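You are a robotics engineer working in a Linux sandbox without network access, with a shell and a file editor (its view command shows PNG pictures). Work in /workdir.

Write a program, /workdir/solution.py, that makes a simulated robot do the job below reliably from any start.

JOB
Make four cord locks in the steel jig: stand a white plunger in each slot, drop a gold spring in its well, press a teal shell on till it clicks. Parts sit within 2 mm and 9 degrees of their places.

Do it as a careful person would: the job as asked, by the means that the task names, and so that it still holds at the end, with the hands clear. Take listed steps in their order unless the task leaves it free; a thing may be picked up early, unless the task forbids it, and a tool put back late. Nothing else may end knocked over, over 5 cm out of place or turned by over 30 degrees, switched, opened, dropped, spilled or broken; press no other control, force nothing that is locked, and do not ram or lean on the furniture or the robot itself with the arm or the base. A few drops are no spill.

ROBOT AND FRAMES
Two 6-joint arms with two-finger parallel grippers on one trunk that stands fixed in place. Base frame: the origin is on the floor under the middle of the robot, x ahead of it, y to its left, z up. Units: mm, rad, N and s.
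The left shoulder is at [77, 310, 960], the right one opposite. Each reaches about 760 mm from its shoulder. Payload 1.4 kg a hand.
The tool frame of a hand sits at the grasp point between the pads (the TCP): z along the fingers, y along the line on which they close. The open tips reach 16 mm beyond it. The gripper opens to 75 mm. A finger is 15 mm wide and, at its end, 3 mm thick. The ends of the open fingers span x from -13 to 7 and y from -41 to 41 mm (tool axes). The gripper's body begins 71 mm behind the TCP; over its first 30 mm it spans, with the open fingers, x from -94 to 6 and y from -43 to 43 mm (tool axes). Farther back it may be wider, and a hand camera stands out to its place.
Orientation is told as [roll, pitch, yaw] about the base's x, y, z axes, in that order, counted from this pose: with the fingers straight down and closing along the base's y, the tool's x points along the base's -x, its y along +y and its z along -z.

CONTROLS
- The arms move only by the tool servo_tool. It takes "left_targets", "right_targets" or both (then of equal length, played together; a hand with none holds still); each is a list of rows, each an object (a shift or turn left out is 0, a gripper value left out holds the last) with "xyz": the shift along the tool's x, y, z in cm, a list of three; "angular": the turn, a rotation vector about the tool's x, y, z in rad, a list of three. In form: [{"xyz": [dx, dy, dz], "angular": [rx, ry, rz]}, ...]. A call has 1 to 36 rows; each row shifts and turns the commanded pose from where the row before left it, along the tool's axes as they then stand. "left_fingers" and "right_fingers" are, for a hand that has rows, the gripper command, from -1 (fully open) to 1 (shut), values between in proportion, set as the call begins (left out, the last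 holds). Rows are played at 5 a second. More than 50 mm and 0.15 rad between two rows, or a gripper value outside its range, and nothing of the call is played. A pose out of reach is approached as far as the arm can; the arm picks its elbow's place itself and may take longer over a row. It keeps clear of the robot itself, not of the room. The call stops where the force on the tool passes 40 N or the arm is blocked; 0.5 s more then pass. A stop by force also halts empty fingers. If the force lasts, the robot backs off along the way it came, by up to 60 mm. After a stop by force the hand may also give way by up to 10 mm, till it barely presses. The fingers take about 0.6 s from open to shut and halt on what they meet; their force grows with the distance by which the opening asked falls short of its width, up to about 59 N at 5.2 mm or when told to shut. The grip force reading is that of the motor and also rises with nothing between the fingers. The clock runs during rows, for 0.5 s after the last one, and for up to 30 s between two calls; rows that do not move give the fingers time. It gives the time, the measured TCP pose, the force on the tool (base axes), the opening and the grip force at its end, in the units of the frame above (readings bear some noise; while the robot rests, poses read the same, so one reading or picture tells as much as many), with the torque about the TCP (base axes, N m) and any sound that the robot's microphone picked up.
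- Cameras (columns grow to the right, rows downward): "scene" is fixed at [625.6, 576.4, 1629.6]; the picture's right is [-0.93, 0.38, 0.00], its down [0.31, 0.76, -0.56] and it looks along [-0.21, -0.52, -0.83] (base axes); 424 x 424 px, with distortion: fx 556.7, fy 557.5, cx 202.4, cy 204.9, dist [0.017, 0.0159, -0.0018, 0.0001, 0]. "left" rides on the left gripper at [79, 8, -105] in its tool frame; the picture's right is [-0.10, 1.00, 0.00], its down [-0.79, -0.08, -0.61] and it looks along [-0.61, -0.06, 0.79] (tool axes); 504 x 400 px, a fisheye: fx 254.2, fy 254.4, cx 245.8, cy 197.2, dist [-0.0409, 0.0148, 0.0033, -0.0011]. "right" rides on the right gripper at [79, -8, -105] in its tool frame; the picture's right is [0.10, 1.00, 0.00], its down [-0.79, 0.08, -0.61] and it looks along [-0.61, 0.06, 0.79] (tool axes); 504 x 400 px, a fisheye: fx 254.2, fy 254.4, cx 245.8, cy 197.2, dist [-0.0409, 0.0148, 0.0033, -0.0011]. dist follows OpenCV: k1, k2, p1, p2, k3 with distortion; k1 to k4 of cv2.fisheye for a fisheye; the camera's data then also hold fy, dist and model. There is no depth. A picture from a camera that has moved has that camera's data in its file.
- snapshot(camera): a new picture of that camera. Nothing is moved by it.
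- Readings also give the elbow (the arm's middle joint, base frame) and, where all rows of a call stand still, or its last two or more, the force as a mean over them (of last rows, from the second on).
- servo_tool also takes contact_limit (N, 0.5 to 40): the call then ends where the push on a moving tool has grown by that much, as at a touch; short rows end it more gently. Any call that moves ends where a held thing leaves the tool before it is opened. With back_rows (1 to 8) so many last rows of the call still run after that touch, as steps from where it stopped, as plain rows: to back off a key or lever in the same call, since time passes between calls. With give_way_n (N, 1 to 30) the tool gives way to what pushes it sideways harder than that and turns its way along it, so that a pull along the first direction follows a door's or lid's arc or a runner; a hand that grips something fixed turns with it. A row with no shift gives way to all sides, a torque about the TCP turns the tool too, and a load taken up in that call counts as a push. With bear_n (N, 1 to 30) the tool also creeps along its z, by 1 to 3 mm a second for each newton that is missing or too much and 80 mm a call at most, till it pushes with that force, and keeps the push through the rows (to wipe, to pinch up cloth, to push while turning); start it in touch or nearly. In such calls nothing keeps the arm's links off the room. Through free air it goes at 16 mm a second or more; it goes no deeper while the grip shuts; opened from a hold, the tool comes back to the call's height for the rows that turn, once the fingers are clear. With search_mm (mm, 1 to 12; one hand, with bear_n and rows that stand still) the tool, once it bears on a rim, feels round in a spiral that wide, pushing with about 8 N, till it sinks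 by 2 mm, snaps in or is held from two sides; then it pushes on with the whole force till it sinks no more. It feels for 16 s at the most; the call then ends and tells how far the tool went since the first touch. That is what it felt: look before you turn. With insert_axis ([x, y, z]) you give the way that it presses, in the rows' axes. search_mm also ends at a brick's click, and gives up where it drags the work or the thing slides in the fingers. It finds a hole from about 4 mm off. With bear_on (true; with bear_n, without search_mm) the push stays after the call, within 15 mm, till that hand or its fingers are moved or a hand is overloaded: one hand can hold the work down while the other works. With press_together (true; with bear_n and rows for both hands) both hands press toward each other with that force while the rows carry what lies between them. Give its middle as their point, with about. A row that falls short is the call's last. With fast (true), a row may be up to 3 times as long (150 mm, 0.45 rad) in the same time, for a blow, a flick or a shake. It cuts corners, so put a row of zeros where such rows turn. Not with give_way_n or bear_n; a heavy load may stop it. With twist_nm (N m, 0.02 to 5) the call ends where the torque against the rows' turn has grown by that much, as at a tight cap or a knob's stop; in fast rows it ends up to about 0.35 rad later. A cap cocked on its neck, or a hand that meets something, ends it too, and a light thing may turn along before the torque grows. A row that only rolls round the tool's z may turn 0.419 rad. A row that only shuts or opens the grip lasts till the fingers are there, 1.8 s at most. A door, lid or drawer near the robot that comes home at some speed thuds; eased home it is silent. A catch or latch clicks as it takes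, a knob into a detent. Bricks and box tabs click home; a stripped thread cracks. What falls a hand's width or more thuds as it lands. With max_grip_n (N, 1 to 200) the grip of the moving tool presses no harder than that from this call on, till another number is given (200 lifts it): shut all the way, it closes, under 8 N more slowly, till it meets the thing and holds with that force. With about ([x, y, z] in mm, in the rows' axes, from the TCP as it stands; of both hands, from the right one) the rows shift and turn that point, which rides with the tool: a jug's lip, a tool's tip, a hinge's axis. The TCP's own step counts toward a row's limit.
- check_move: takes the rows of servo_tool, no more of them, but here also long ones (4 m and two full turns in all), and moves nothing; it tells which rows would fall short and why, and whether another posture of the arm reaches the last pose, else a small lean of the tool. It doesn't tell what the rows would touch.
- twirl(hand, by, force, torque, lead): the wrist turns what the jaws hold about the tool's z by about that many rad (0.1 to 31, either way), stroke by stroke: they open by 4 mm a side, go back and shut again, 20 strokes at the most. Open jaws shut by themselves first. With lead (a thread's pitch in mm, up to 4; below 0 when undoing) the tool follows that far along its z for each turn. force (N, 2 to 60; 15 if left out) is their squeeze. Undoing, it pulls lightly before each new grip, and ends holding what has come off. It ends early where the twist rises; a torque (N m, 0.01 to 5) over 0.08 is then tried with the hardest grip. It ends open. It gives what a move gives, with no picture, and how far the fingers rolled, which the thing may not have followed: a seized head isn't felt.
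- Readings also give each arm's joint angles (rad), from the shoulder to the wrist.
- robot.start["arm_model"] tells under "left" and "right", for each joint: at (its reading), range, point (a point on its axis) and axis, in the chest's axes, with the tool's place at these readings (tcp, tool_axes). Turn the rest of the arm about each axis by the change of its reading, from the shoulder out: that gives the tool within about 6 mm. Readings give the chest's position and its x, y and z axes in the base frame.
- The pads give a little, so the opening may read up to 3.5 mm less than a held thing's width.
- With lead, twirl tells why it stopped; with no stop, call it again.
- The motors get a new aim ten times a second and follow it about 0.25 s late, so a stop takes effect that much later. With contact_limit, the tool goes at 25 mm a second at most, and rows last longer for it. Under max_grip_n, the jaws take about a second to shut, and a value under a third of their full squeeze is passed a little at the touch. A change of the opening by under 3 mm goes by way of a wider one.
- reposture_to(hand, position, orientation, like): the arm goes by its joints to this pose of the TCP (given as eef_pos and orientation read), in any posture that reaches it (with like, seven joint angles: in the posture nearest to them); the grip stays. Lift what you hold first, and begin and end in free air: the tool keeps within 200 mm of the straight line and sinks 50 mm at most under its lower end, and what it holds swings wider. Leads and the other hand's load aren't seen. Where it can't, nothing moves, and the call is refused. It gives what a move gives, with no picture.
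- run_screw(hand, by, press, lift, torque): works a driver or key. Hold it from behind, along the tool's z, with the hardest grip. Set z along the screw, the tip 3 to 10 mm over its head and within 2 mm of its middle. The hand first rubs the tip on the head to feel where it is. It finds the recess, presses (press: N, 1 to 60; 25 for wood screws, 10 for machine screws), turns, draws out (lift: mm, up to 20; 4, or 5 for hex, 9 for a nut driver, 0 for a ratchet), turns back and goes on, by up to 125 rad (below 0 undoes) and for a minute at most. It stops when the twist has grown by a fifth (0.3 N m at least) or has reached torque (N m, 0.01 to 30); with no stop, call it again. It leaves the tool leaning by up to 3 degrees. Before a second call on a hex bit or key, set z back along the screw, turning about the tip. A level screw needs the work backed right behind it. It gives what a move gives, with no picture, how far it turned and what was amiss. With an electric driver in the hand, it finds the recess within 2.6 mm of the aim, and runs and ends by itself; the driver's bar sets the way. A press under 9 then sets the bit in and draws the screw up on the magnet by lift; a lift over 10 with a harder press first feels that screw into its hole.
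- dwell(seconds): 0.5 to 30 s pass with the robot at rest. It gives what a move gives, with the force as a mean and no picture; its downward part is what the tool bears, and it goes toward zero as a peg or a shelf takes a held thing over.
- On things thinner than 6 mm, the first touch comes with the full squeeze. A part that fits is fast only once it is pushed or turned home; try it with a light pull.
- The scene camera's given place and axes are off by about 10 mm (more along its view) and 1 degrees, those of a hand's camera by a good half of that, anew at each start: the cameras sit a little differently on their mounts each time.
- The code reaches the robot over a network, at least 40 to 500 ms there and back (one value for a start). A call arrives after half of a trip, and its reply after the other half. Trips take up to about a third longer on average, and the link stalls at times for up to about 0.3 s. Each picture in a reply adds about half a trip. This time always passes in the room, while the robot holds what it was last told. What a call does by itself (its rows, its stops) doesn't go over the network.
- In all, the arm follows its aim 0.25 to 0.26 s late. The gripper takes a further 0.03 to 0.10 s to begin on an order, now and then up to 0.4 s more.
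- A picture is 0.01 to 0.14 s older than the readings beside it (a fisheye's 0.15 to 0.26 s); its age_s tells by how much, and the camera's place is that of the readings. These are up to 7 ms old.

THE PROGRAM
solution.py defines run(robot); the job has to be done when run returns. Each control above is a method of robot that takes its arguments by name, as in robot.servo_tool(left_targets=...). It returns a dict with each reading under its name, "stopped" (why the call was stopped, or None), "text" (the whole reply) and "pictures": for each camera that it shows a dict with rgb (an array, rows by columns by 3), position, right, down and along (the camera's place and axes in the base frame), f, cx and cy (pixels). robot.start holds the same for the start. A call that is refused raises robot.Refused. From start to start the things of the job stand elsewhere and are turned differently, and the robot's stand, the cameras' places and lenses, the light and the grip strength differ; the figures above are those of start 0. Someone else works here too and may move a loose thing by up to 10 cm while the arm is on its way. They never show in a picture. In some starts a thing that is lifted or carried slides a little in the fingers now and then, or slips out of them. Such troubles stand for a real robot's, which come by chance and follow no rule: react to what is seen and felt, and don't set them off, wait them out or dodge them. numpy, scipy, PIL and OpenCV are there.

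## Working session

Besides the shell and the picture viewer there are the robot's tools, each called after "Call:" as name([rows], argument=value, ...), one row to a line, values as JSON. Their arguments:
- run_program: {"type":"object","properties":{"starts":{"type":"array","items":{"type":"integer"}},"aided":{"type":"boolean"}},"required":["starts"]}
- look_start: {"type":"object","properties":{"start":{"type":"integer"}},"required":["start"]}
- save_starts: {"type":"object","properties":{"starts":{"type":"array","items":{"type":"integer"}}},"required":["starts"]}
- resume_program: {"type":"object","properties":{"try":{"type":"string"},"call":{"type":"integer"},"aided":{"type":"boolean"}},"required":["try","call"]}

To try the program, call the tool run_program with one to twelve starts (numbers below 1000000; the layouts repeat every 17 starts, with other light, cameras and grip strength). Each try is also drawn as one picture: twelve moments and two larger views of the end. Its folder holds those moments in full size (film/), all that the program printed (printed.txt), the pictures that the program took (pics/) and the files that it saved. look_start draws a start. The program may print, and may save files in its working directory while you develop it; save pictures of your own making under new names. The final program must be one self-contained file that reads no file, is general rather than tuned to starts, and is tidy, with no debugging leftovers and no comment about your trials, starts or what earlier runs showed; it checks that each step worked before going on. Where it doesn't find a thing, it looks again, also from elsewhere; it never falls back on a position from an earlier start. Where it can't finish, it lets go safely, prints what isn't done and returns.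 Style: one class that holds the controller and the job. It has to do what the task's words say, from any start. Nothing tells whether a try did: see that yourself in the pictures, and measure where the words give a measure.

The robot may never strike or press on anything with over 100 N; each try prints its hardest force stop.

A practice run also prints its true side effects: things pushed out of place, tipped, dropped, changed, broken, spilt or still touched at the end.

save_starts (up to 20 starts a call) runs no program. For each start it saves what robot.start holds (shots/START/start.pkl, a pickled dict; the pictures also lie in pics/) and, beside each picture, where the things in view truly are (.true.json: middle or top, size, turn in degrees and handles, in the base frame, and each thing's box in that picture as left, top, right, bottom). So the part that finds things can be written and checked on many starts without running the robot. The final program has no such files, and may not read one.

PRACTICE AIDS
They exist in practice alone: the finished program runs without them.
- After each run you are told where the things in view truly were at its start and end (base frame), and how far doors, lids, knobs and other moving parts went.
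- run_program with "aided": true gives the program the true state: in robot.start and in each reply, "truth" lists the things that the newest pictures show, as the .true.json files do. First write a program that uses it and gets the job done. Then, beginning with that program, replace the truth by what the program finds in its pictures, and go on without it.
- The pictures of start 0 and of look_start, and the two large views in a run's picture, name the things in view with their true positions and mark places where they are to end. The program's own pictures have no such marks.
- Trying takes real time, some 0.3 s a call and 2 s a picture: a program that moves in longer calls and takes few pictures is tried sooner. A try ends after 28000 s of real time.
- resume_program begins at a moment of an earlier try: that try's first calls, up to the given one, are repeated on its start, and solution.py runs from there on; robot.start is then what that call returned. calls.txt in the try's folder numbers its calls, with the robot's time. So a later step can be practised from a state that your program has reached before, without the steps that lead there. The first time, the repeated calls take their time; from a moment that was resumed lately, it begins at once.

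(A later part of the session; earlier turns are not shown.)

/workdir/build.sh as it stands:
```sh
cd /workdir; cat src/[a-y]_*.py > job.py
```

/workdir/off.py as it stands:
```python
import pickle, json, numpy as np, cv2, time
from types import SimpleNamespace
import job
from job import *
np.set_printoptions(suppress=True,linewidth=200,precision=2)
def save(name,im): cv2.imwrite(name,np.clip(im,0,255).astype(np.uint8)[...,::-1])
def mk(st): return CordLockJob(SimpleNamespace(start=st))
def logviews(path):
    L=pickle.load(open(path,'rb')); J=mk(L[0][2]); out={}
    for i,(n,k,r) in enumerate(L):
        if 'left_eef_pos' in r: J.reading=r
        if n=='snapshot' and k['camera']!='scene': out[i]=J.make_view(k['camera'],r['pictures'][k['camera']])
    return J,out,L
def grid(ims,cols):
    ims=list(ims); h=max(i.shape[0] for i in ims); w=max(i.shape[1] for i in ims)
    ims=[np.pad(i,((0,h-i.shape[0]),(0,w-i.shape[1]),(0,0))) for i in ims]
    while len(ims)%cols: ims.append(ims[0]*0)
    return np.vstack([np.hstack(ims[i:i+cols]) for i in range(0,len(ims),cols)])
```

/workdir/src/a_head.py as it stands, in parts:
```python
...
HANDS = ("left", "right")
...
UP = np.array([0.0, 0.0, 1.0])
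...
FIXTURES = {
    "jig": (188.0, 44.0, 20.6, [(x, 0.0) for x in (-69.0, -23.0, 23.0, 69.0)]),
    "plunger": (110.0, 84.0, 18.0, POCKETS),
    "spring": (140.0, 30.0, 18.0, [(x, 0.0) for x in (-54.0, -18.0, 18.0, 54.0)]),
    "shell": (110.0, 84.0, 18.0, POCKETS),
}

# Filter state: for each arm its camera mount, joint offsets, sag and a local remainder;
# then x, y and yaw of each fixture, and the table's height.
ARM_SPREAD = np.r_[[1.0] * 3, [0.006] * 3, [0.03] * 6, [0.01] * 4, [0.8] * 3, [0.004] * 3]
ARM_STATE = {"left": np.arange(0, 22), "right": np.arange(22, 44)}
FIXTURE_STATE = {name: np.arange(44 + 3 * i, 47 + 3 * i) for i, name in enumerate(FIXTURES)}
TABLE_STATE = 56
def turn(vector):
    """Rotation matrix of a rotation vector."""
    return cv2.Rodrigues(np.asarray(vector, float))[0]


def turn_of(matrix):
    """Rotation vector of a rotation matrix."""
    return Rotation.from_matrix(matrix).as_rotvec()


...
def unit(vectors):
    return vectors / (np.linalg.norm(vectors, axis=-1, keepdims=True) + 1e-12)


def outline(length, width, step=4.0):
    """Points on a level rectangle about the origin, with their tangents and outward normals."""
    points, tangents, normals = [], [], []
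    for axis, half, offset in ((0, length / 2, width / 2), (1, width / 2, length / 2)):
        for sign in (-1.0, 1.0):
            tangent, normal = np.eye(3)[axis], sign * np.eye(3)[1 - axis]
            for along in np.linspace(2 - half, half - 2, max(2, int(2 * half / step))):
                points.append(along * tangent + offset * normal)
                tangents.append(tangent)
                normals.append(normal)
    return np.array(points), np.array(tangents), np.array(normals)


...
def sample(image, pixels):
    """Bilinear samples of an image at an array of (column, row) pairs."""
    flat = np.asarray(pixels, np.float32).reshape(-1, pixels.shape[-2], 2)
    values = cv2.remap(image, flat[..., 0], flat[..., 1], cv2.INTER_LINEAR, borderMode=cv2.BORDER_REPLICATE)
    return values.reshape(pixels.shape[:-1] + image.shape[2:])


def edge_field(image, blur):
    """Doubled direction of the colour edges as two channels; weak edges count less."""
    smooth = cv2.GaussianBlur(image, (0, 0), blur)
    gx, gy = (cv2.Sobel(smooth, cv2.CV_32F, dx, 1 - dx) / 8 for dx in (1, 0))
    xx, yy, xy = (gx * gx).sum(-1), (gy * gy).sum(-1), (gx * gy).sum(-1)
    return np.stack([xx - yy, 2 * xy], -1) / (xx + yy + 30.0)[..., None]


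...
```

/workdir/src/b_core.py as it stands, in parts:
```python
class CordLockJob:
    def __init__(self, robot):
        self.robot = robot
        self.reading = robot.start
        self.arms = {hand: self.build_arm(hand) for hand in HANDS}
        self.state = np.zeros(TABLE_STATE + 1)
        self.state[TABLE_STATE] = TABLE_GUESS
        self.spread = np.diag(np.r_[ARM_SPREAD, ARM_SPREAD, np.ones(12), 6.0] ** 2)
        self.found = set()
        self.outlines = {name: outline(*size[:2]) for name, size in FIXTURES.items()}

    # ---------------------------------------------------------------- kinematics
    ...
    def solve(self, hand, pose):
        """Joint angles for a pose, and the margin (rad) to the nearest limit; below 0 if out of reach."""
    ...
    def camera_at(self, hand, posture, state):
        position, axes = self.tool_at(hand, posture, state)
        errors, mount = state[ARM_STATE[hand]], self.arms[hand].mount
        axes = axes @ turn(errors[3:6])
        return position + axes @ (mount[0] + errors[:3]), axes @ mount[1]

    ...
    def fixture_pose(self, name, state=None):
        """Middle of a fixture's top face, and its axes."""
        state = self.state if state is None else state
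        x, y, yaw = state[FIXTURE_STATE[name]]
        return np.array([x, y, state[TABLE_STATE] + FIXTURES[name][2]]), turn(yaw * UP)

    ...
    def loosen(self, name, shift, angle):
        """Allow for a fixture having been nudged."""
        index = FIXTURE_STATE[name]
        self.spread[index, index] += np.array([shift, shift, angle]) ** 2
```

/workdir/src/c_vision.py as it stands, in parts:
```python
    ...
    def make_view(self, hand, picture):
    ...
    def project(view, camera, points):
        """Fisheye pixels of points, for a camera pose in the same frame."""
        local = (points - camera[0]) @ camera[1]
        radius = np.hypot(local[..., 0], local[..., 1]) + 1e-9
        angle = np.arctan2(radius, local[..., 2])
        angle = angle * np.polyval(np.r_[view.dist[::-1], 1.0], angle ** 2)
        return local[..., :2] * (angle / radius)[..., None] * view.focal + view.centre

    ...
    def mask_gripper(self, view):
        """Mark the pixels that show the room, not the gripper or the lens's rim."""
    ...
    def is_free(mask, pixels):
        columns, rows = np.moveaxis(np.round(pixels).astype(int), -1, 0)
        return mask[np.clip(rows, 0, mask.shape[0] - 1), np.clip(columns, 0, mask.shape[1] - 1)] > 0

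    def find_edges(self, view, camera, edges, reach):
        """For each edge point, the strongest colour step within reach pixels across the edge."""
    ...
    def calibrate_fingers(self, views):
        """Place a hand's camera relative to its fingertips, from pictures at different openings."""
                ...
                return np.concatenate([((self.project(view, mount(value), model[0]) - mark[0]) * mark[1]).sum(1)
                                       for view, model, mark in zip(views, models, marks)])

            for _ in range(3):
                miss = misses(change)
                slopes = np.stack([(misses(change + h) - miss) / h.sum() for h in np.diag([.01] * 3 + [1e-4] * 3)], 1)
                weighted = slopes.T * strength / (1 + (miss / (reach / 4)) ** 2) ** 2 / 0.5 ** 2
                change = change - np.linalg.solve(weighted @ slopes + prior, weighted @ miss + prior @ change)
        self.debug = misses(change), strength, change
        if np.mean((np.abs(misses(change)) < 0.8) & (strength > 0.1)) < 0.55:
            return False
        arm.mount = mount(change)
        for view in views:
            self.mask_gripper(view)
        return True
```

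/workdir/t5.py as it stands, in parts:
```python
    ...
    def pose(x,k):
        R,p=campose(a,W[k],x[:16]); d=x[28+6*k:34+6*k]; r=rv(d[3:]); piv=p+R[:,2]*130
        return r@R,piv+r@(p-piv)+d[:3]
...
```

View /workdir/pics/m.png

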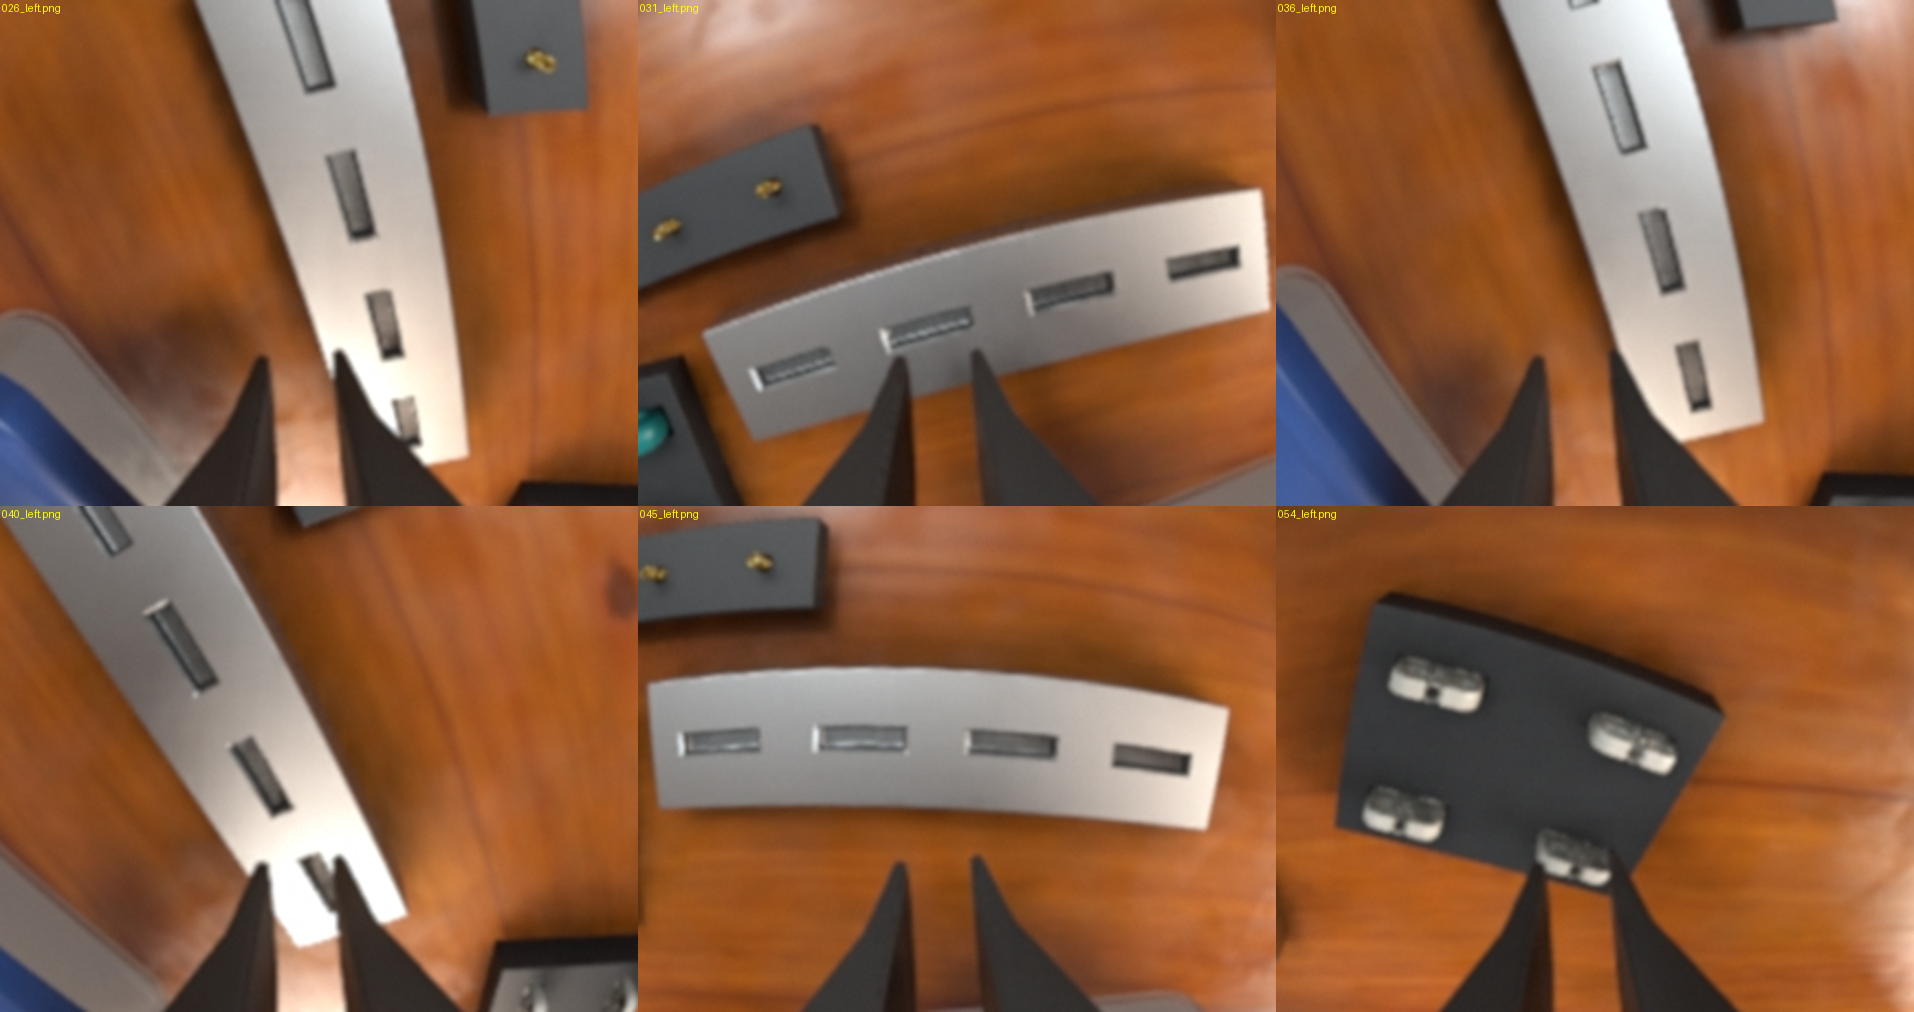

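```bash
cd /workdir; python3 - <<'E'
s=open('src/c_vision.py').read()
s=s.replace("        self.debug = misses(change), strength, change\n","")
open('src/c_vision.py','w').write(s)
E
cat > src/d_filter.py <<'E'
    # ---------------------------------------------------------------- filter

    def drift(self, view):
        """Forget the part of the arm's error that holds only near the last look."""
        arm, index = self.arms[view.hand], ARM_STATE[view.hand][16:]
        keep = 0.9 * np.exp(-distance(view.read, arm.last_look) / 80)
        self.state[index] *= keep
        self.spread[index] *= keep
        self.spread[:, index] *= keep
        self.spread[index, index] += (1 - keep ** 2) * ARM_SPREAD[16:] ** 2
        arm.last_look = view.read

    def camera_on(self, view, name, state):
        """The camera's pose in a fixture's frame."""
        return relative(self.camera_at(view.hand, view.posture, state), self.fixture_pose(name, state))

    def visible_edges(self, view, name, camera):
        """A fixture's edges that the camera can see, with a weight for each point."""
        length, width, height, seats = FIXTURES[name]
        points, tangents, normals = outline(length, width)
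        facing = (unit(camera[0] - points) * normals).sum(1) > 0.15
        parts = [(points, tangents, normals, 1.0),
                 (points[facing] - height * UP, tangents[facing], normals[facing], 0.1)]
        for index, seat in enumerate(seats):
            if name == "jig" and not self.stages[index]:
                points, tangents, normals = outline(*SLOT, step=2.0)
                parts.append((points + np.r_[seat, 0], tangents, normals, 0.2))
        edges = [np.concatenate([part[k] for part in parts]) for k in range(3)]
        weight = np.concatenate([np.full(len(part[0]), part[3]) for part in parts])
        away = np.linalg.norm(edges[0] - camera[0], axis=1)
        shown = self.is_free(view.free, self.project(view, camera, edges[0])) & (away < SIGHT)
        return [part[shown] for part in edges], (weight * np.minimum(1, 200 / away) ** 2)[shown]

    def fit(self, view, name, guess=None):
        """Update the filter with a fixture's edges; False, and no change, if they don't match."""
        index = np.r_[ARM_STATE[view.hand], FIXTURE_STATE[name], TABLE_STATE]
        state = self.state.copy()
        if guess is not None:
            state[FIXTURE_STATE[name]] = guess
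        base = self.camera_on(view, name, state)
        edges, weight = self.visible_edges(view, name, base)
        if len(weight) < 30:
            return False

        def twist(value):
            position, axes = relative(self.camera_on(view, name, value), base)
            return np.r_[position, turn_of(axes)]

        def misses(value):
            camera = base[0] + base[1] @ value[:3], base[1] @ turn(value[3:])
            return ((self.project(view, camera, edges[0]) - marks) * across).sum(1)

        for reach in (7, 5, 3, 2, 2):
            base = self.camera_on(view, name, state)
            edges, weight = self.visible_edges(view, name, base)
            if len(weight) < 30:
                return False
            marks, across, strength = self.find_edges(view, base, edges, reach)
            lift = np.zeros((6, len(state)))
            lift[:, index] = np.stack([twist(state + 1e-4 * h) for h in np.eye(len(state))[index]], 1) / 1e-4
            expected, spread, value = lift @ (self.state - state), lift @ self.spread @ lift.T, np.zeros(6)
            for scale in (reach / 2, reach / 4, reach / 5):
                miss = misses(value)
                slopes = np.stack([misses(value + h) - miss for h in 1e-4 * np.eye(6)], 1) / 1e-4
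                weighted = slopes.T * weight * np.minimum(strength / 8, 1) ** 2 / (1 + (miss / scale) ** 2) ** 2 / 0.6 ** 2
                information = weighted @ slopes
                pull = np.linalg.solve(np.eye(6) + information @ spread, weighted @ (slopes @ (value - expected) - miss))
                value = expected + spread @ pull
            state = self.state + self.spread @ lift.T @ pull
        match = np.average((np.abs(misses(value)) < 0.8) & (strength > 2.5), weights=weight)
        surprise = np.sqrt(pull @ spread @ pull)
        view.seen[name] = match, surprise, misses(value), weight, strength
        if match < 0.55 or surprise > 7:
            return False
        gain = self.spread @ lift.T
        self.spread = self.spread - gain @ np.linalg.solve(np.eye(6) + information @ spread, information) @ gain.T
        self.state, self.spread = state, (self.spread + self.spread.T) / 2
        return True

E
python3 - <<'E'
s=open('/workdir/src/a_head.py').read()
s=s.replace('''def outline(length''','''def relative(pose, frame):
    """A pose told in another pose's frame."""
    return frame[1].T @ (pose[0] - frame[0]), frame[1].T @ pose[1]


def distance(pose, other):
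    """How far apart two poses are, with a turn counted at a lever of 200 mm."""
    return np.linalg.norm(pose[0] - other[0]) + 200 * np.linalg.norm(turn_of(pose[1] @ other[1].T))


def outline(length''')
s=s.replace('''# Filter state''','''SLOT = (28.5, 8.5)  # mouth of a slot in the jig
SIGHT = 480.0  # farthest distance at which a fixture is measured

# Filter state''')
open('/workdir/src/a_head.py','w').write(s)
s=open('/workdir/src/b_core.py').read()
s=s.replace("        self.outlines = {name: outline(*size[:2]) for name, size in FIXTURES.items()}\n","        self.stages = [0] * 4\n")
open('/workdir/src/b_core.py','w').write(s)
E
cat > src/e_search.py <<'E'
    def search(self, view, name, near=None):
        """Likely (x, y, yaw) of a fixture in a picture, the best first."""
        length, width, height, seats = FIXTURES[name]
        camera, level = self.camera_at(view.hand, view.posture, self.state), self.state[TABLE_STATE] + height
        middle, span = (camera[0][:2], SIGHT) if near is None else (near, length / 2 + 40)
        steps = np.arange(-span, span + 1, CELL)
        ground = np.stack(np.broadcast_arrays(middle[0] + steps, middle[1] + steps[:, None], level), -1)
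        pixels = self.project(view, camera, ground)
        shown = self.is_free(view.free, pixels) & (np.linalg.norm(ground - camera[0], axis=-1) < SIGHT)
        flat = sample(view.image, pixels)
        raised = sample(view.image, self.project(view, camera, ground + PART_RISE[name] * UP))
        layers = np.dstack([cv2.GaussianBlur(edge_field(flat, 0.8), (0, 0), 1.0), plain(flat),
                            cv2.dilate(cv2.blur(part_colour(name, raised), (2, 2)), np.ones((5, 5))), shown])
        layers = (layers * shown[..., None]).astype(np.float32)
        ...
E
rm src/e_search.py; sh build.sh
cat > t10.py <<'E'
from off import *
import sys
NM={'jig':'steel jig','plunger':'plunger holder','spring':'spring holder','shell':'shell holder'}
run=sys.argv[1]
J,V,L=logviews(f'runs/{run}/log.pkl'); st=L[0][2]; T={t['name']:t for t in st['truth']}
F=pickle.load(open(f'runs/{run}/fit.pkl','rb'))
for h in HANDS:
    J.reading=st; print(J.calibrate_fingers([J.make_view(h,st['pictures'][h])]))
for n in NM:
    J.state[FIXTURE_STATE[n]]=[*T[NM[n]]['centre'][:2],np.radians(T[NM[n]]['yaw'])]; J.loosen(n,30,0.2)
R={}
for i,v in V.items():
    J.mask_gripper(v); J.drift(v); t0=time.time(); out=''
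    Rc,pc,O=F[i]
    for k,n in enumerate(['jig','plunger','shell','spring']):
        # coarse guess out of the old fit
        cam=J.camera_at(v.hand,v.posture,J.state); p=np.r_[O[k,:2],759]
        d=cam[1]@Rc.T@(p-pc); q=cam[0]+d*(J.state[-1]+19-cam[0][2])/d[2]; e=cam[1]@Rc.T@turn(O[k,2]*UP)[:,0]
        ok=J.fit(v,n); tag=''
        if not ok and n in v.seen: ok=J.fit(v,n,[q[0],q[1],np.arctan2(e[1],e[0])]); tag='g'
        if n in v.seen:
            m,s,r,w,g=v.seen[n]; out+=f' {n[:3]}{tag} {"ok" if ok else "NO"} {m:.2f} {s:.1f} n{len(r)}'
    print(i,v.hand[0],out,J.state[ARM_STATE[v.hand]][16:19],np.degrees(J.state[ARM_STATE[v.hand]][19:22]),round(time.time()-t0,2))
for n in NM: print(n,J.state[FIXTURE_STATE[n]]-[*T[NM[n]]['centre'][:2],np.radians(T[NM[n]]['yaw'])])
print(J.state[-1]); 
for h in HANDS: x=J.state[ARM_STATE[h]]; print(x[:3],np.degrees(x[3:16]))
E
python3 t10.py 006_start3
```

```text
True
True
3 l  jigg NO 0.28 0.2 n291 plu ok 0.78 0.6 n78 she ok 0.86 0.9 n144 spr ok 1.00 0.6 n91 [-0.01 -0.01 -0.04] [ 0.01 -0.03  0.  ] 0.39
5 l  jigg NO 0.26 0.8 n307 plu ok 0.82 1.0 n77 she ok 0.87 0.4 n144 spr ok 0.99 0.3 n91 [ 0.12  0.05 -0.06] [ 0.03 -0.06 -0.02] 0.4
8 l  jigg NO 0.18 2.3 n307 she ok 0.58 3.6 n89 [ 0.35 -0.85  0.04] [ 0.05  0.01 -0.1 ] 0.25
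11 l  jigg NO 0.17 1.0 n307 she ok 0.57 1.6 n86 [ 0.27 -1.01  0.2 ] [ 0.02 -0.01 -0.13] 0.25
14 l  jigg NO 0.17 1.1 n307 she ok 0.58 2.5 n86 [ 0.58 -0.43 -0.07] [ 0.08 -0.05 -0.09] 0.25
18 l  jigg NO 0.25 1.2 n303 sheg NO 0.25 16.3 n144 sprg NO 0.18 15.3 n113 [ 0.11 -0.08 -0.01] [ 0.02 -0.01 -0.02] 0.47
22 l  jigg ok 0.97 1.9 n203 plu ok 0.63 1.5 n72 spr ok 0.64 0.8 n34 [-0.62 -0.01  0.81] [-0.1   0.01  0.08] 0.31
26 l  jig ok 0.92 2.6 n296 plu ok 0.99 3.4 n46 she ok 0.86 4.4 n144 spr ok 0.91 2.7 n91 [-0.64  1.07  0.32] [ 0.09 -0.26  0.35] 0.31
30 l  jig ok 0.98 1.8 n183 plu ok 0.92 0.7 n77 [-0.5  -0.13  0.95] [0.05 0.1  0.05] 0.16
34 l  jig ok 0.90 2.5 n212 plu ok 0.77 2.0 n85 [-0.1   0.78  0.97] [-0.19 -0.21  0.15] 0.16
38 l  jig ok 0.98 3.1 n260 plu ok 0.97 2.2 n84 she ok 0.87 1.2 n117 spr ok 0.96 2.0 n88 [-0.4  -2.08  0.26] [ 0.04 -0.14  0.05] 0.31
42 l  jig ok 0.83 3.9 n291 plu ok 0.66 2.7 n119 she ok 0.67 0.3 n36 [-1.29  1.23 -1.39] [-0.53 -0.36  0.1 ] 0.23
46 l  jig ok 0.83 2.9 n290 plu ok 1.00 1.3 n114 she ok 0.66 0.1 n30 [ 0.7  -0.51  0.31] [-0.23 -0.02  0.11] 0.23
49 l  jig ok 0.83 0.9 n302 plu ok 1.00 1.3 n114 sheg NO 0.37 0.1 n35 [ 0.43 -0.28  0.09] [-0.22  0.02  0.11] 0.3
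52 l  jig ok 0.84 2.2 n305 plu ok 1.00 1.2 n115 sheg NO 0.45 0.1 n40 [0.49 0.13 0.34] [-0.31 -0.01  0.25] 0.3
56 l  jigg ok 0.89 3.5 n50 plu ok 0.94 2.5 n108 [ 1.88 -0.1   0.02] [-0.43 -0.21  0.16] 0.23
60 l  plu ok 0.96 3.7 n79 [1.18 1.23 0.29] [ 0.18 -0.22  0.1 ] 0.08
64 l  plu ok 0.99 2.6 n80 [-0.72  0.68  0.69] [ 0.12 -0.08  0.02] 0.08
68 l  jig ok 0.89 3.3 n140 plu ok 0.93 5.3 n89 [-1.03  3.25 -0.01] [0.15 0.04 0.12] 0.15
72 l  jigg ok 0.99 6.9 n73 she ok 0.79 2.2 n115 spr ok 0.92 0.8 n119 [-1.45  3.31 -0.37] [0.13 0.26 0.02] 0.3
75 l  jig ok 1.00 2.0 n71 she ok 0.81 1.9 n115 spr ok 0.92 1.1 n119 [-1.72  3.33 -0.72] [ 0.16  0.28 -0.07] 0.23
78 l  jig ok 0.98 3.3 n70 she ok 0.93 1.3 n112 spr ok 0.93 0.8 n119 [-0.84  3.75 -0.75] [0.18 0.18 0.01] 0.22
82 l  jig ok 0.80 3.1 n91 plu ok 0.91 0.6 n45 she ok 0.65 1.7 n123 spr ok 0.98 1.8 n111 [-1.98  1.57 -0.02] [-0.09  0.05 -0.06] 0.29
86 l  she ok 0.85 4.2 n88 spr ok 0.95 2.1 n102 [-0.55  2.67  0.27] [0.2  0.06 0.04] 0.15
90 l  jig ok 0.92 2.6 n36 she ok 0.64 1.9 n123 spr ok 1.00 1.5 n72 [-2.21  0.97  0.11] [-0.06  0.08 -0.13] 0.22
94 l  jig ok 0.94 2.0 n143 plu ok 0.76 0.4 n77 she ok 0.62 1.1 n123 spr ok 1.00 1.4 n106 [-1.73 -0.42 -0.07] [-0.31  0.06 -0.14] 0.3
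98 r  jigg ok 0.99 2.6 n277 plu ok 1.00 0.8 n73 she ok 0.90 3.8 n123 spr ok 1.00 0.8 n84 [-0.23 -0.2  -0.18] [ 0.07 -0.06  0.01] 0.39
100 r  jig ok 0.93 2.2 n296 plu ok 1.00 0.4 n70 she ok 1.00 1.0 n123 spr ok 0.95 0.4 n84 [-0.04 -0.28 -0.25] [ 0.01 -0.1  -0.06] 0.3
103 r  jigg ok 0.89 5.5 n271 she ok 0.90 1.0 n144 spr ok 0.99 1.4 n91 [-0.33 -0.62 -0.99] [ 0.27 -0.03 -0.1 ] 0.32
106 r  jig ok 0.86 3.7 n277 she ok 0.86 1.1 n144 spr ok 0.99 0.8 n91 [-0.89 -0.29 -1.38] [ 0.21 -0.02 -0.02] 0.23
109 r  jig ok 0.85 1.4 n276 she ok 0.88 0.7 n144 spr ok 1.00 1.1 n91 [-0.52 -0.61 -1.1 ] [ 0.22 -0.01 -0.03] 0.23
113 r  jig ok 0.94 2.3 n224 spr ok 0.83 1.8 n78 [ 0.66 -0.64 -0.5 ] [ 0.17 -0.18  0.26] 0.16
117 r  jig ok 0.88 1.8 n307 plu ok 0.87 4.2 n117 she ok 0.88 1.0 n76 [ 0.48  0.16 -1.48] [-0.48 -0.45  0.07] 0.23
121 r  jig ok 0.92 1.5 n288 she ok 0.91 1.5 n99 spr ok 1.00 0.7 n91 [ 0.24 -0.69 -0.43] [ 0.1  -0.19 -0.11] 0.23
125 r  jig ok 0.90 2.9 n282 she ok 0.90 1.4 n134 spr ok 0.98 0.8 n91 [-1.41  0.55 -0.3 ] [ 0.17 -0.05 -0.17] 0.23
129 r  jig ok 0.98 2.8 n204 plu ok 0.90 0.2 n73 spr ok 0.99 2.5 n40 [ 1.01 -0.31 -0.03] [-0.05 -0.31 -0.04] 0.22
133 r  jig ok 0.98 2.6 n212 spr ok 0.96 2.2 n70 [-0.96 -0.1  -0.7 ] [ 0.05 -0.18 -0.14] 0.16
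137 r  jig ok 0.93 2.3 n287 plu ok 0.94 0.6 n60 sheg NO 0.49 1.2 n61 spr ok 0.92 0.5 n119 [ 0.2   0.22 -1.33] [-0.15  0.08  0.06] 0.36
141 r  she ok 1.00 3.1 n89 spr ok 1.00 2.4 n126 [-1.37  1.49 -0.3 ] [ 0.18 -0.12 -0.  ] 0.14
144 r  she ok 0.99 1.5 n89 spr ok 0.99 2.1 n126 [-0.73  0.89 -0.67] [ 0.14 -0.22 -0.1 ] 0.15
147 r  she ok 0.99 0.8 n89 spr ok 1.00 1.2 n126 [-0.53  0.44 -0.7 ] [ 0.15 -0.25 -0.15] 0.15
151 r  jig ok 0.83 2.4 n61 she ok 0.65 1.6 n123 [-1.46  0.26 -0.14] [-0.04  0.04  0.22] 0.15
155 r  jig ok 0.94 1.7 n93 she ok 0.95 1.2 n110 spr ok 1.00 0.8 n50 [-0.18 -0.29  0.96] [ 0.21 -0.01 -0.08] 0.21
159 r  she ok 0.99 1.4 n86 spr ok 1.00 1.0 n123 [ 0.04 -0.69  0.22] [ 0.01 -0.07 -0.26] 0.14
163 r  jig ok 0.98 3.2 n271 she ok 0.92 1.6 n94 spr ok 0.99 0.6 n108 [ 0.99 -0.84  1.04] [ 0.35 -0.03 -0.18] 0.23
167 r  jig ok 0.99 1.9 n77 she ok 0.97 3.3 n85 spr ok 0.96 1.1 n70 [-1.06  0.82 -1.06] [-0.29 -0.03  0.07] 0.21
170 r  jig ok 0.99 1.4 n69 she ok 0.97 2.7 n88 spr ok 0.95 0.6 n68 [-0.99  0.7  -1.13] [-0.46 -0.16  0.09] 0.22
173 r  jig ok 0.73 1.2 n67 she ok 0.96 1.5 n88 spr ok 0.88 0.5 n68 [-0.65 -0.02 -1.53] [-0.38 -0.14  0.02] 0.22
177 r  jig ok 0.88 3.4 n175 she ok 0.70 1.1 n126 spr ok 0.99 1.7 n123 [-0.57  0.52 -1.07] [-0.3   0.39 -0.17] 0.23
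181 r  jig ok 0.96 1.2 n182 she ok 0.97 2.3 n64 spr ok 0.95 1.7 n66 [-0.75  0.52 -0.24] [-0.34 -0.19  0.13] 0.22
185 r  jig ok 0.92 1.1 n302 she ok 0.95 0.6 n62 spr ok 0.97 0.5 n116 [0.29 0.26 0.08] [-0.19  0.   -0.1 ] 0.23
189 r  jig ok 0.96 1.3 n265 plu ok 0.94 0.6 n117 she ok 0.88 1.1 n123 spr ok 1.00 1.2 n119 [-0.46  0.71 -0.31] [-0.21  0.02 -0.  ] 0.3
jig [ 4.09 -7.9  -0.02]
plunger [ 8.55 -7.04 -0.02]
spring [ 1.32 -6.41 -0.03]
shell [-0.09 -8.56 -0.02]
742.3816052597754
[-0.11 -0.04  0.39] [-0.18  0.03 -0.1   1.55 -1.1   0.13 -0.69  1.16  2.87  0.1  -0.3   0.11  0.25]
[ 1.14 -0.17 -2.09] [ 0.32 -0.05 -0.06 -1.24 -2.27  0.96 -0.63 -0.21 -1.98  0.12  0.11  0.51  0.87]
```

```bash
cd /workdir; cat > src/e_search.py <<'E'
    # ---------------------------------------------------------------- finding the fixtures

    def search(self, view, name, anywhere):
        """Likely values of a fixture's x, y, yaw and the table's height, the best first."""
        length, width, height, seats = FIXTURES[name]
        eye = (camera := self.camera_at(view.hand, view.posture, self.state))[0]
        level, known = self.state[TABLE_STATE] + height, self.state[FIXTURE_STATE[name]]
        middle, span, cell = (eye[:2], SIGHT, 2.0) if anywhere else (known[:2], 150.0, 1.0)
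        steps = np.arange(-span, span + 1, cell)
        ground = np.stack(np.broadcast_arrays(middle[0] + steps, middle[1] + steps[:, None], level), -1)
        pixels = self.project(view, camera, ground)
        shown = self.is_free(view.free, pixels) & (np.linalg.norm(ground - eye, axis=-1) < SIGHT)
        flat = sample(view.image, pixels)
        field = edge_field(flat, 0.8) * shown[..., None]
        busy = cv2.blur(np.linalg.norm(field, axis=-1), (int(10 / cell),) * 2)
        plain = (np.ptp(flat, axis=-1) < 0.4 * flat.max(-1) + 8) & shown
        points, _, normals = outline(length, width, step=12.0)
        marks = np.vstack([points[:, :2], seats, 0.5 * np.add(seats[:-1], seats[1:])]) @ [1, 1j]
        facing, count = (normals[:, :2] @ [1, 1j]) ** 2, len(points)

        def scores(trials, blur):
            layers = np.dstack([cv2.GaussianBlur(field, (0, 0), blur / cell) * (1 + blur / 3), busy, shown])
            spin = np.exp(1j * trials[:, 2:3])
            spots = (trials[:, :1] + 1j * trials[:, 1:2] + marks * spin * trials[:, 3:] + span * (1 + 1j)) / cell
            values = sample(layers.astype(np.float32), np.stack([spots.real, spots.imag], -1))
            edge = ((values[:, :count, 0] - 1j * values[:, :count, 1]) * facing * spin ** 2).real
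            texture = values[:, count:count + 4, 2].mean(1) - values[:, count + 4:, 2].mean(1)
            return np.minimum(edge, 0.8).sum(1) / (values[:, :count, 3].sum(1) + 0.2 * count) + 0.4 * texture

        random, guesses = np.random.default_rng(0), []
        if anywhere:
            inside = (cv2.blur(np.float32(plain), (13, 13)) > 0.6) & (cv2.blur(busy, (25, 25)) > 0.1)
            centres = (ground[..., :2] - middle)[::2, ::2][inside[::2, ::2]]
            batches = [np.c_[centres, np.tile([yaw, 1.0], (len(centres), 1))] for yaw in np.arange(0, np.pi, 0.07)]
        else:
            batches = [random.normal([0, 0, known[2], 1], [10, 10, 0.05, 0.025], (4000, 4))]
        if not len(batches[0]):
            return []
        trials, score = np.vstack(batches), np.concatenate([scores(batch, 3.0) for batch in batches])
        for _ in range(4 if anywhere else 1):
            best = trials[np.argmax(score)]
            score[np.linalg.norm(trials[:, :2] - best[:2], axis=1) < 25] = -1
            for blur in (2.5, 1.8, 1.2, 0.8):
                nearby = random.normal(best, blur * np.array([1, 1, 0.012, 0.012]), (600, 4))
                value = scores(nearby, blur)
                best = nearby[np.argsort(value)[-5:]].mean(0)
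            centre = eye + (np.r_[middle + best[:2], level] - eye) / best[3]
            guesses.append((value.max(), np.r_[centre[:2], best[2], centre[2] - height]))
        return [guess for value, guess in sorted(guesses, key=lambda item: -item[0]) if value > 0.35], sorted([round(g[0],2) for g in guesses])[::-1]

E
python3 - <<'E'
s=open('/workdir/src/d_filter.py').read()
s=s.replace("            state[FIXTURE_STATE[name]] = guess\n","            state[index[-4:]] = guess\n")
open('/workdir/src/d_filter.py','w').write(s)
E
sh build.sh
cat > t11.py <<'E'
from off import *
import sys
NM={'jig':'steel jig','plunger':'plunger holder','spring':'spring holder','shell':'shell holder'}
for s in map(int,sys.argv[1:]):
    st=pickle.load(open(f'shots/{s}/start.pkl','rb')); J=mk(st)
    T={}
    for c in ('scene','left','right'):
        for t in json.load(open(f'shots/{s}/pics/000_{c}.true.json'))['things']: T[t['name']]=t
    for h in HANDS:
        v=J.make_view(h,st['pictures'][h]); J.calibrate_fingers([v])
        for n in NM:
            t0=time.time(); G,S=J.search(v,n,True); t=T[NM[n]]; cam=J.camera_at(h,v.posture,J.state)
            p=np.array(t['centre']); uv=J.project(v,cam,p)
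            print(s,h[0],n,'d',round(np.linalg.norm(p-cam[0])),uv.round(),J.is_free(v.free,uv),S,[int(np.linalg.norm(g[:2]-p[:2])) for g in G],round(time.time()-t0,1))
E
ls shots/0/pics; python3 t11.py 0 1 3 5 8
```

```text
000_left.json
000_left.png
000_left.true.json
000_right.json
000_right.png
000_right.true.json
000_scene.json
000_scene.png
000_scene.true.json
0 l jig d 793 [ 53. 249.] True [np.float64(0.46), np.float64(0.44), np.float64(0.43), np.float64(0.43)] [569, 466, 576, 537] 0.5
0 l plunger d 489 [176. 215.] False [np.float64(0.41), np.float64(0.37), np.float64(0.35), np.float64(0.32)] [303, 281, 451] 0.5
0 l spring d 609 [116. 242.] False [np.float64(0.42), np.float64(0.39), np.float64(0.39), np.float64(0.38)] [316, 422, 446, 582] 0.5
0 l shell d 742 [ 41. 227.] True [np.float64(0.41), np.float64(0.37), np.float64(0.35), np.float64(0.32)] [417, 465, 858] 0.6
0 r jig d 505 [241. 239.] True [np.float64(0.8), np.float64(0.6), np.float64(0.56), np.float64(0.51)] [29, 77, 506, 513] 0.8
0 r plunger d 638 [429. 213.] True [np.float64(0.73), np.float64(0.53), np.float64(0.41), np.float64(0.39)] [442, 438, 588, 701] 0.8
0 r spring d 564 [361. 233.] False [np.float64(0.72), np.float64(0.59), np.float64(0.52), np.float64(0.49)] [286, 322, 247, 516] 0.7
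0 r shell d 448 [254. 205.] True [np.float64(0.73), np.float64(0.53), np.float64(0.41), np.float64(0.39)] [33, 44, 299, 342] 0.8
1 l jig d 410 [201. 157.] True [np.float64(0.91), np.float64(0.63), np.float64(0.61), np.float64(0.56)] [13, 300, 292, 110] 0.6
1 l plunger d 374 [312.  79.] True [np.float64(0.94), np.float64(0.49), np.float64(0.39), np.float64(0.38)] [1, 436, 192, 48] 0.4
1 l spring d 398 [176. 129.] True [np.float64(0.88), np.float64(0.65), np.float64(0.62), np.float64(0.57)] [10, 148, 204, 267] 0.4
1 l shell d 512 [115. 194.] True [np.float64(0.94), np.float64(0.49), np.float64(0.39), np.float64(0.38)] [403, 326, 215, 361] 0.4
1 r jig d 477 [352. 168.] True [np.float64(0.78), np.float64(0.6), np.float64(0.55), np.float64(0.52)] [17, 53, 238, 238] 0.6
1 r plunger d 552 [440. 132.] True [np.float64(0.81), np.float64(0.48), np.float64(0.48), np.float64(0.39)] [417, 567, 404, 588] 0.6
1 r spring d 444 [346. 139.] True [np.float64(0.9), np.float64(0.69), np.float64(0.6), np.float64(0.56)] [9, 24, 186, 188] 0.5
1 r shell d 456 [246. 183.] True [np.float64(0.81), np.float64(0.48), np.float64(0.48), np.float64(0.39)] [19, 252, 40, 338] 0.6
3 l jig d 352 [183. 138.] True [np.float64(0.82), np.float64(0.78), np.float64(0.58), np.float64(0.54)] [14, 156, 120, 106] 0.4
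3 l plunger d 338 [339.  76.] True [np.float64(0.97), np.float64(0.85), np.float64(0.47), np.float64(0.42)] [10, 386, 31, 375] 0.4
3 l spring d 381 [105. 113.] True [np.float64(0.87), np.float64(0.64), np.float64(0.62), np.float64(0.55)] [18, 38, 216, 201] 0.4
3 l shell d 443 [ 90. 167.] True [np.float64(0.97), np.float64(0.85), np.float64(0.47), np.float64(0.42)] [407, 24, 374, 56] 0.4
3 r jig d 404 [343. 135.] True [np.float64(0.86), np.float64(0.62), np.float64(0.53), np.float64(0.51)] [7, 123, 70, 157] 0.5
3 r plunger d 516 [447. 122.] True [np.float64(0.92), np.float64(0.49), np.float64(0.46), np.float64(0.44)] [403, 526, 577, 582] 0.5
3 r spring d 357 [282.  87.] True [np.float64(0.9), np.float64(0.6), np.float64(0.59), np.float64(0.55)] [3, 37, 31, 271] 0.4
3 r shell d 377 [229. 136.] True [np.float64(0.92), np.float64(0.49), np.float64(0.46), np.float64(0.44)] [8, 188, 249, 204] 0.5
5 l jig d 435 [208. 209.] True [np.float64(0.83), np.float64(0.59), np.float64(0.58), np.float64(0.55)] [16, 300, 54, 272] 0.6
5 l plunger d 371 [307. 139.] True [np.float64(0.93), np.float64(0.54), np.float64(0.51), np.float64(0.47)] [13, 313, 178, 417] 0.5
5 l spring d 385 [212. 165.] True [np.float64(0.89), np.float64(0.6), np.float64(0.59), np.float64(0.55)] [11, 288, 241, 48] 0.5
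5 l shell d 543 [118. 230.] True [np.float64(0.93), np.float64(0.54), np.float64(0.51), np.float64(0.47)] [414, 714, 409, 302] 0.6
5 r jig d 672 [448. 235.] True [np.float64(0.52), np.float64(0.51), np.float64(0.51), np.float64(0.47)] [843, 893, 505, 866] 0.9
5 r plunger d 771 [502. 202.] False [np.float64(0.58), np.float64(0.52), np.float64(0.51), np.float64(0.45)] [586, 554, 563, 567] 0.8
5 r spring d 658 [470. 209.] True [np.float64(0.53), np.float64(0.46), np.float64(0.45), np.float64(0.45)] [817, 808, 796, 871] 0.7
5 r shell d 558 [379. 249.] False [np.float64(0.58), np.float64(0.52), np.float64(0.51), np.float64(0.45)] [200, 347, 276, 258] 0.9
8 l jig d 463 [185. 201.] False [np.float64(0.76), np.float64(0.55), np.float64(0.52), np.float64(0.49)] [80, 114, 113, 261] 0.6
8 l plunger d 419 [292. 170.] True [np.float64(0.95), np.float64(0.6), np.float64(0.52), np.float64(0.47)] [14, 187, 410, 239] 0.5
8 l spring d 393 [187. 136.] True [np.float64(0.9), np.float64(0.67), np.float64(0.58), np.float64(0.55)] [20, 43, 226, 206] 0.8
8 l shell d 566 [109. 219.] True [np.float64(0.95), np.float64(0.6), np.float64(0.52), np.float64(0.47)] [376, 213, 276, 412] 0.8
8 r jig d 442 [330. 183.] True [np.float64(0.86), np.float64(0.74), np.float64(0.65), np.float64(0.5)] [10, 140, 56, 557] 0.8
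8 r plunger d 528 [421. 173.] True [np.float64(0.77), np.float64(0.49), np.float64(0.44), np.float64(0.44)] [376, 372, 350, 558] 0.7
8 r spring d 410 [369. 119.] True [np.float64(0.84), np.float64(0.58), np.float64(0.54), np.float64(0.46)] [10, 21, 105, 213] 0.6
8 r shell d 427 [219. 188.] True [np.float64(0.77), np.float64(0.49), np.float64(0.44), np.float64(0.44)] [11, 28, 324, 272] 0.7
```

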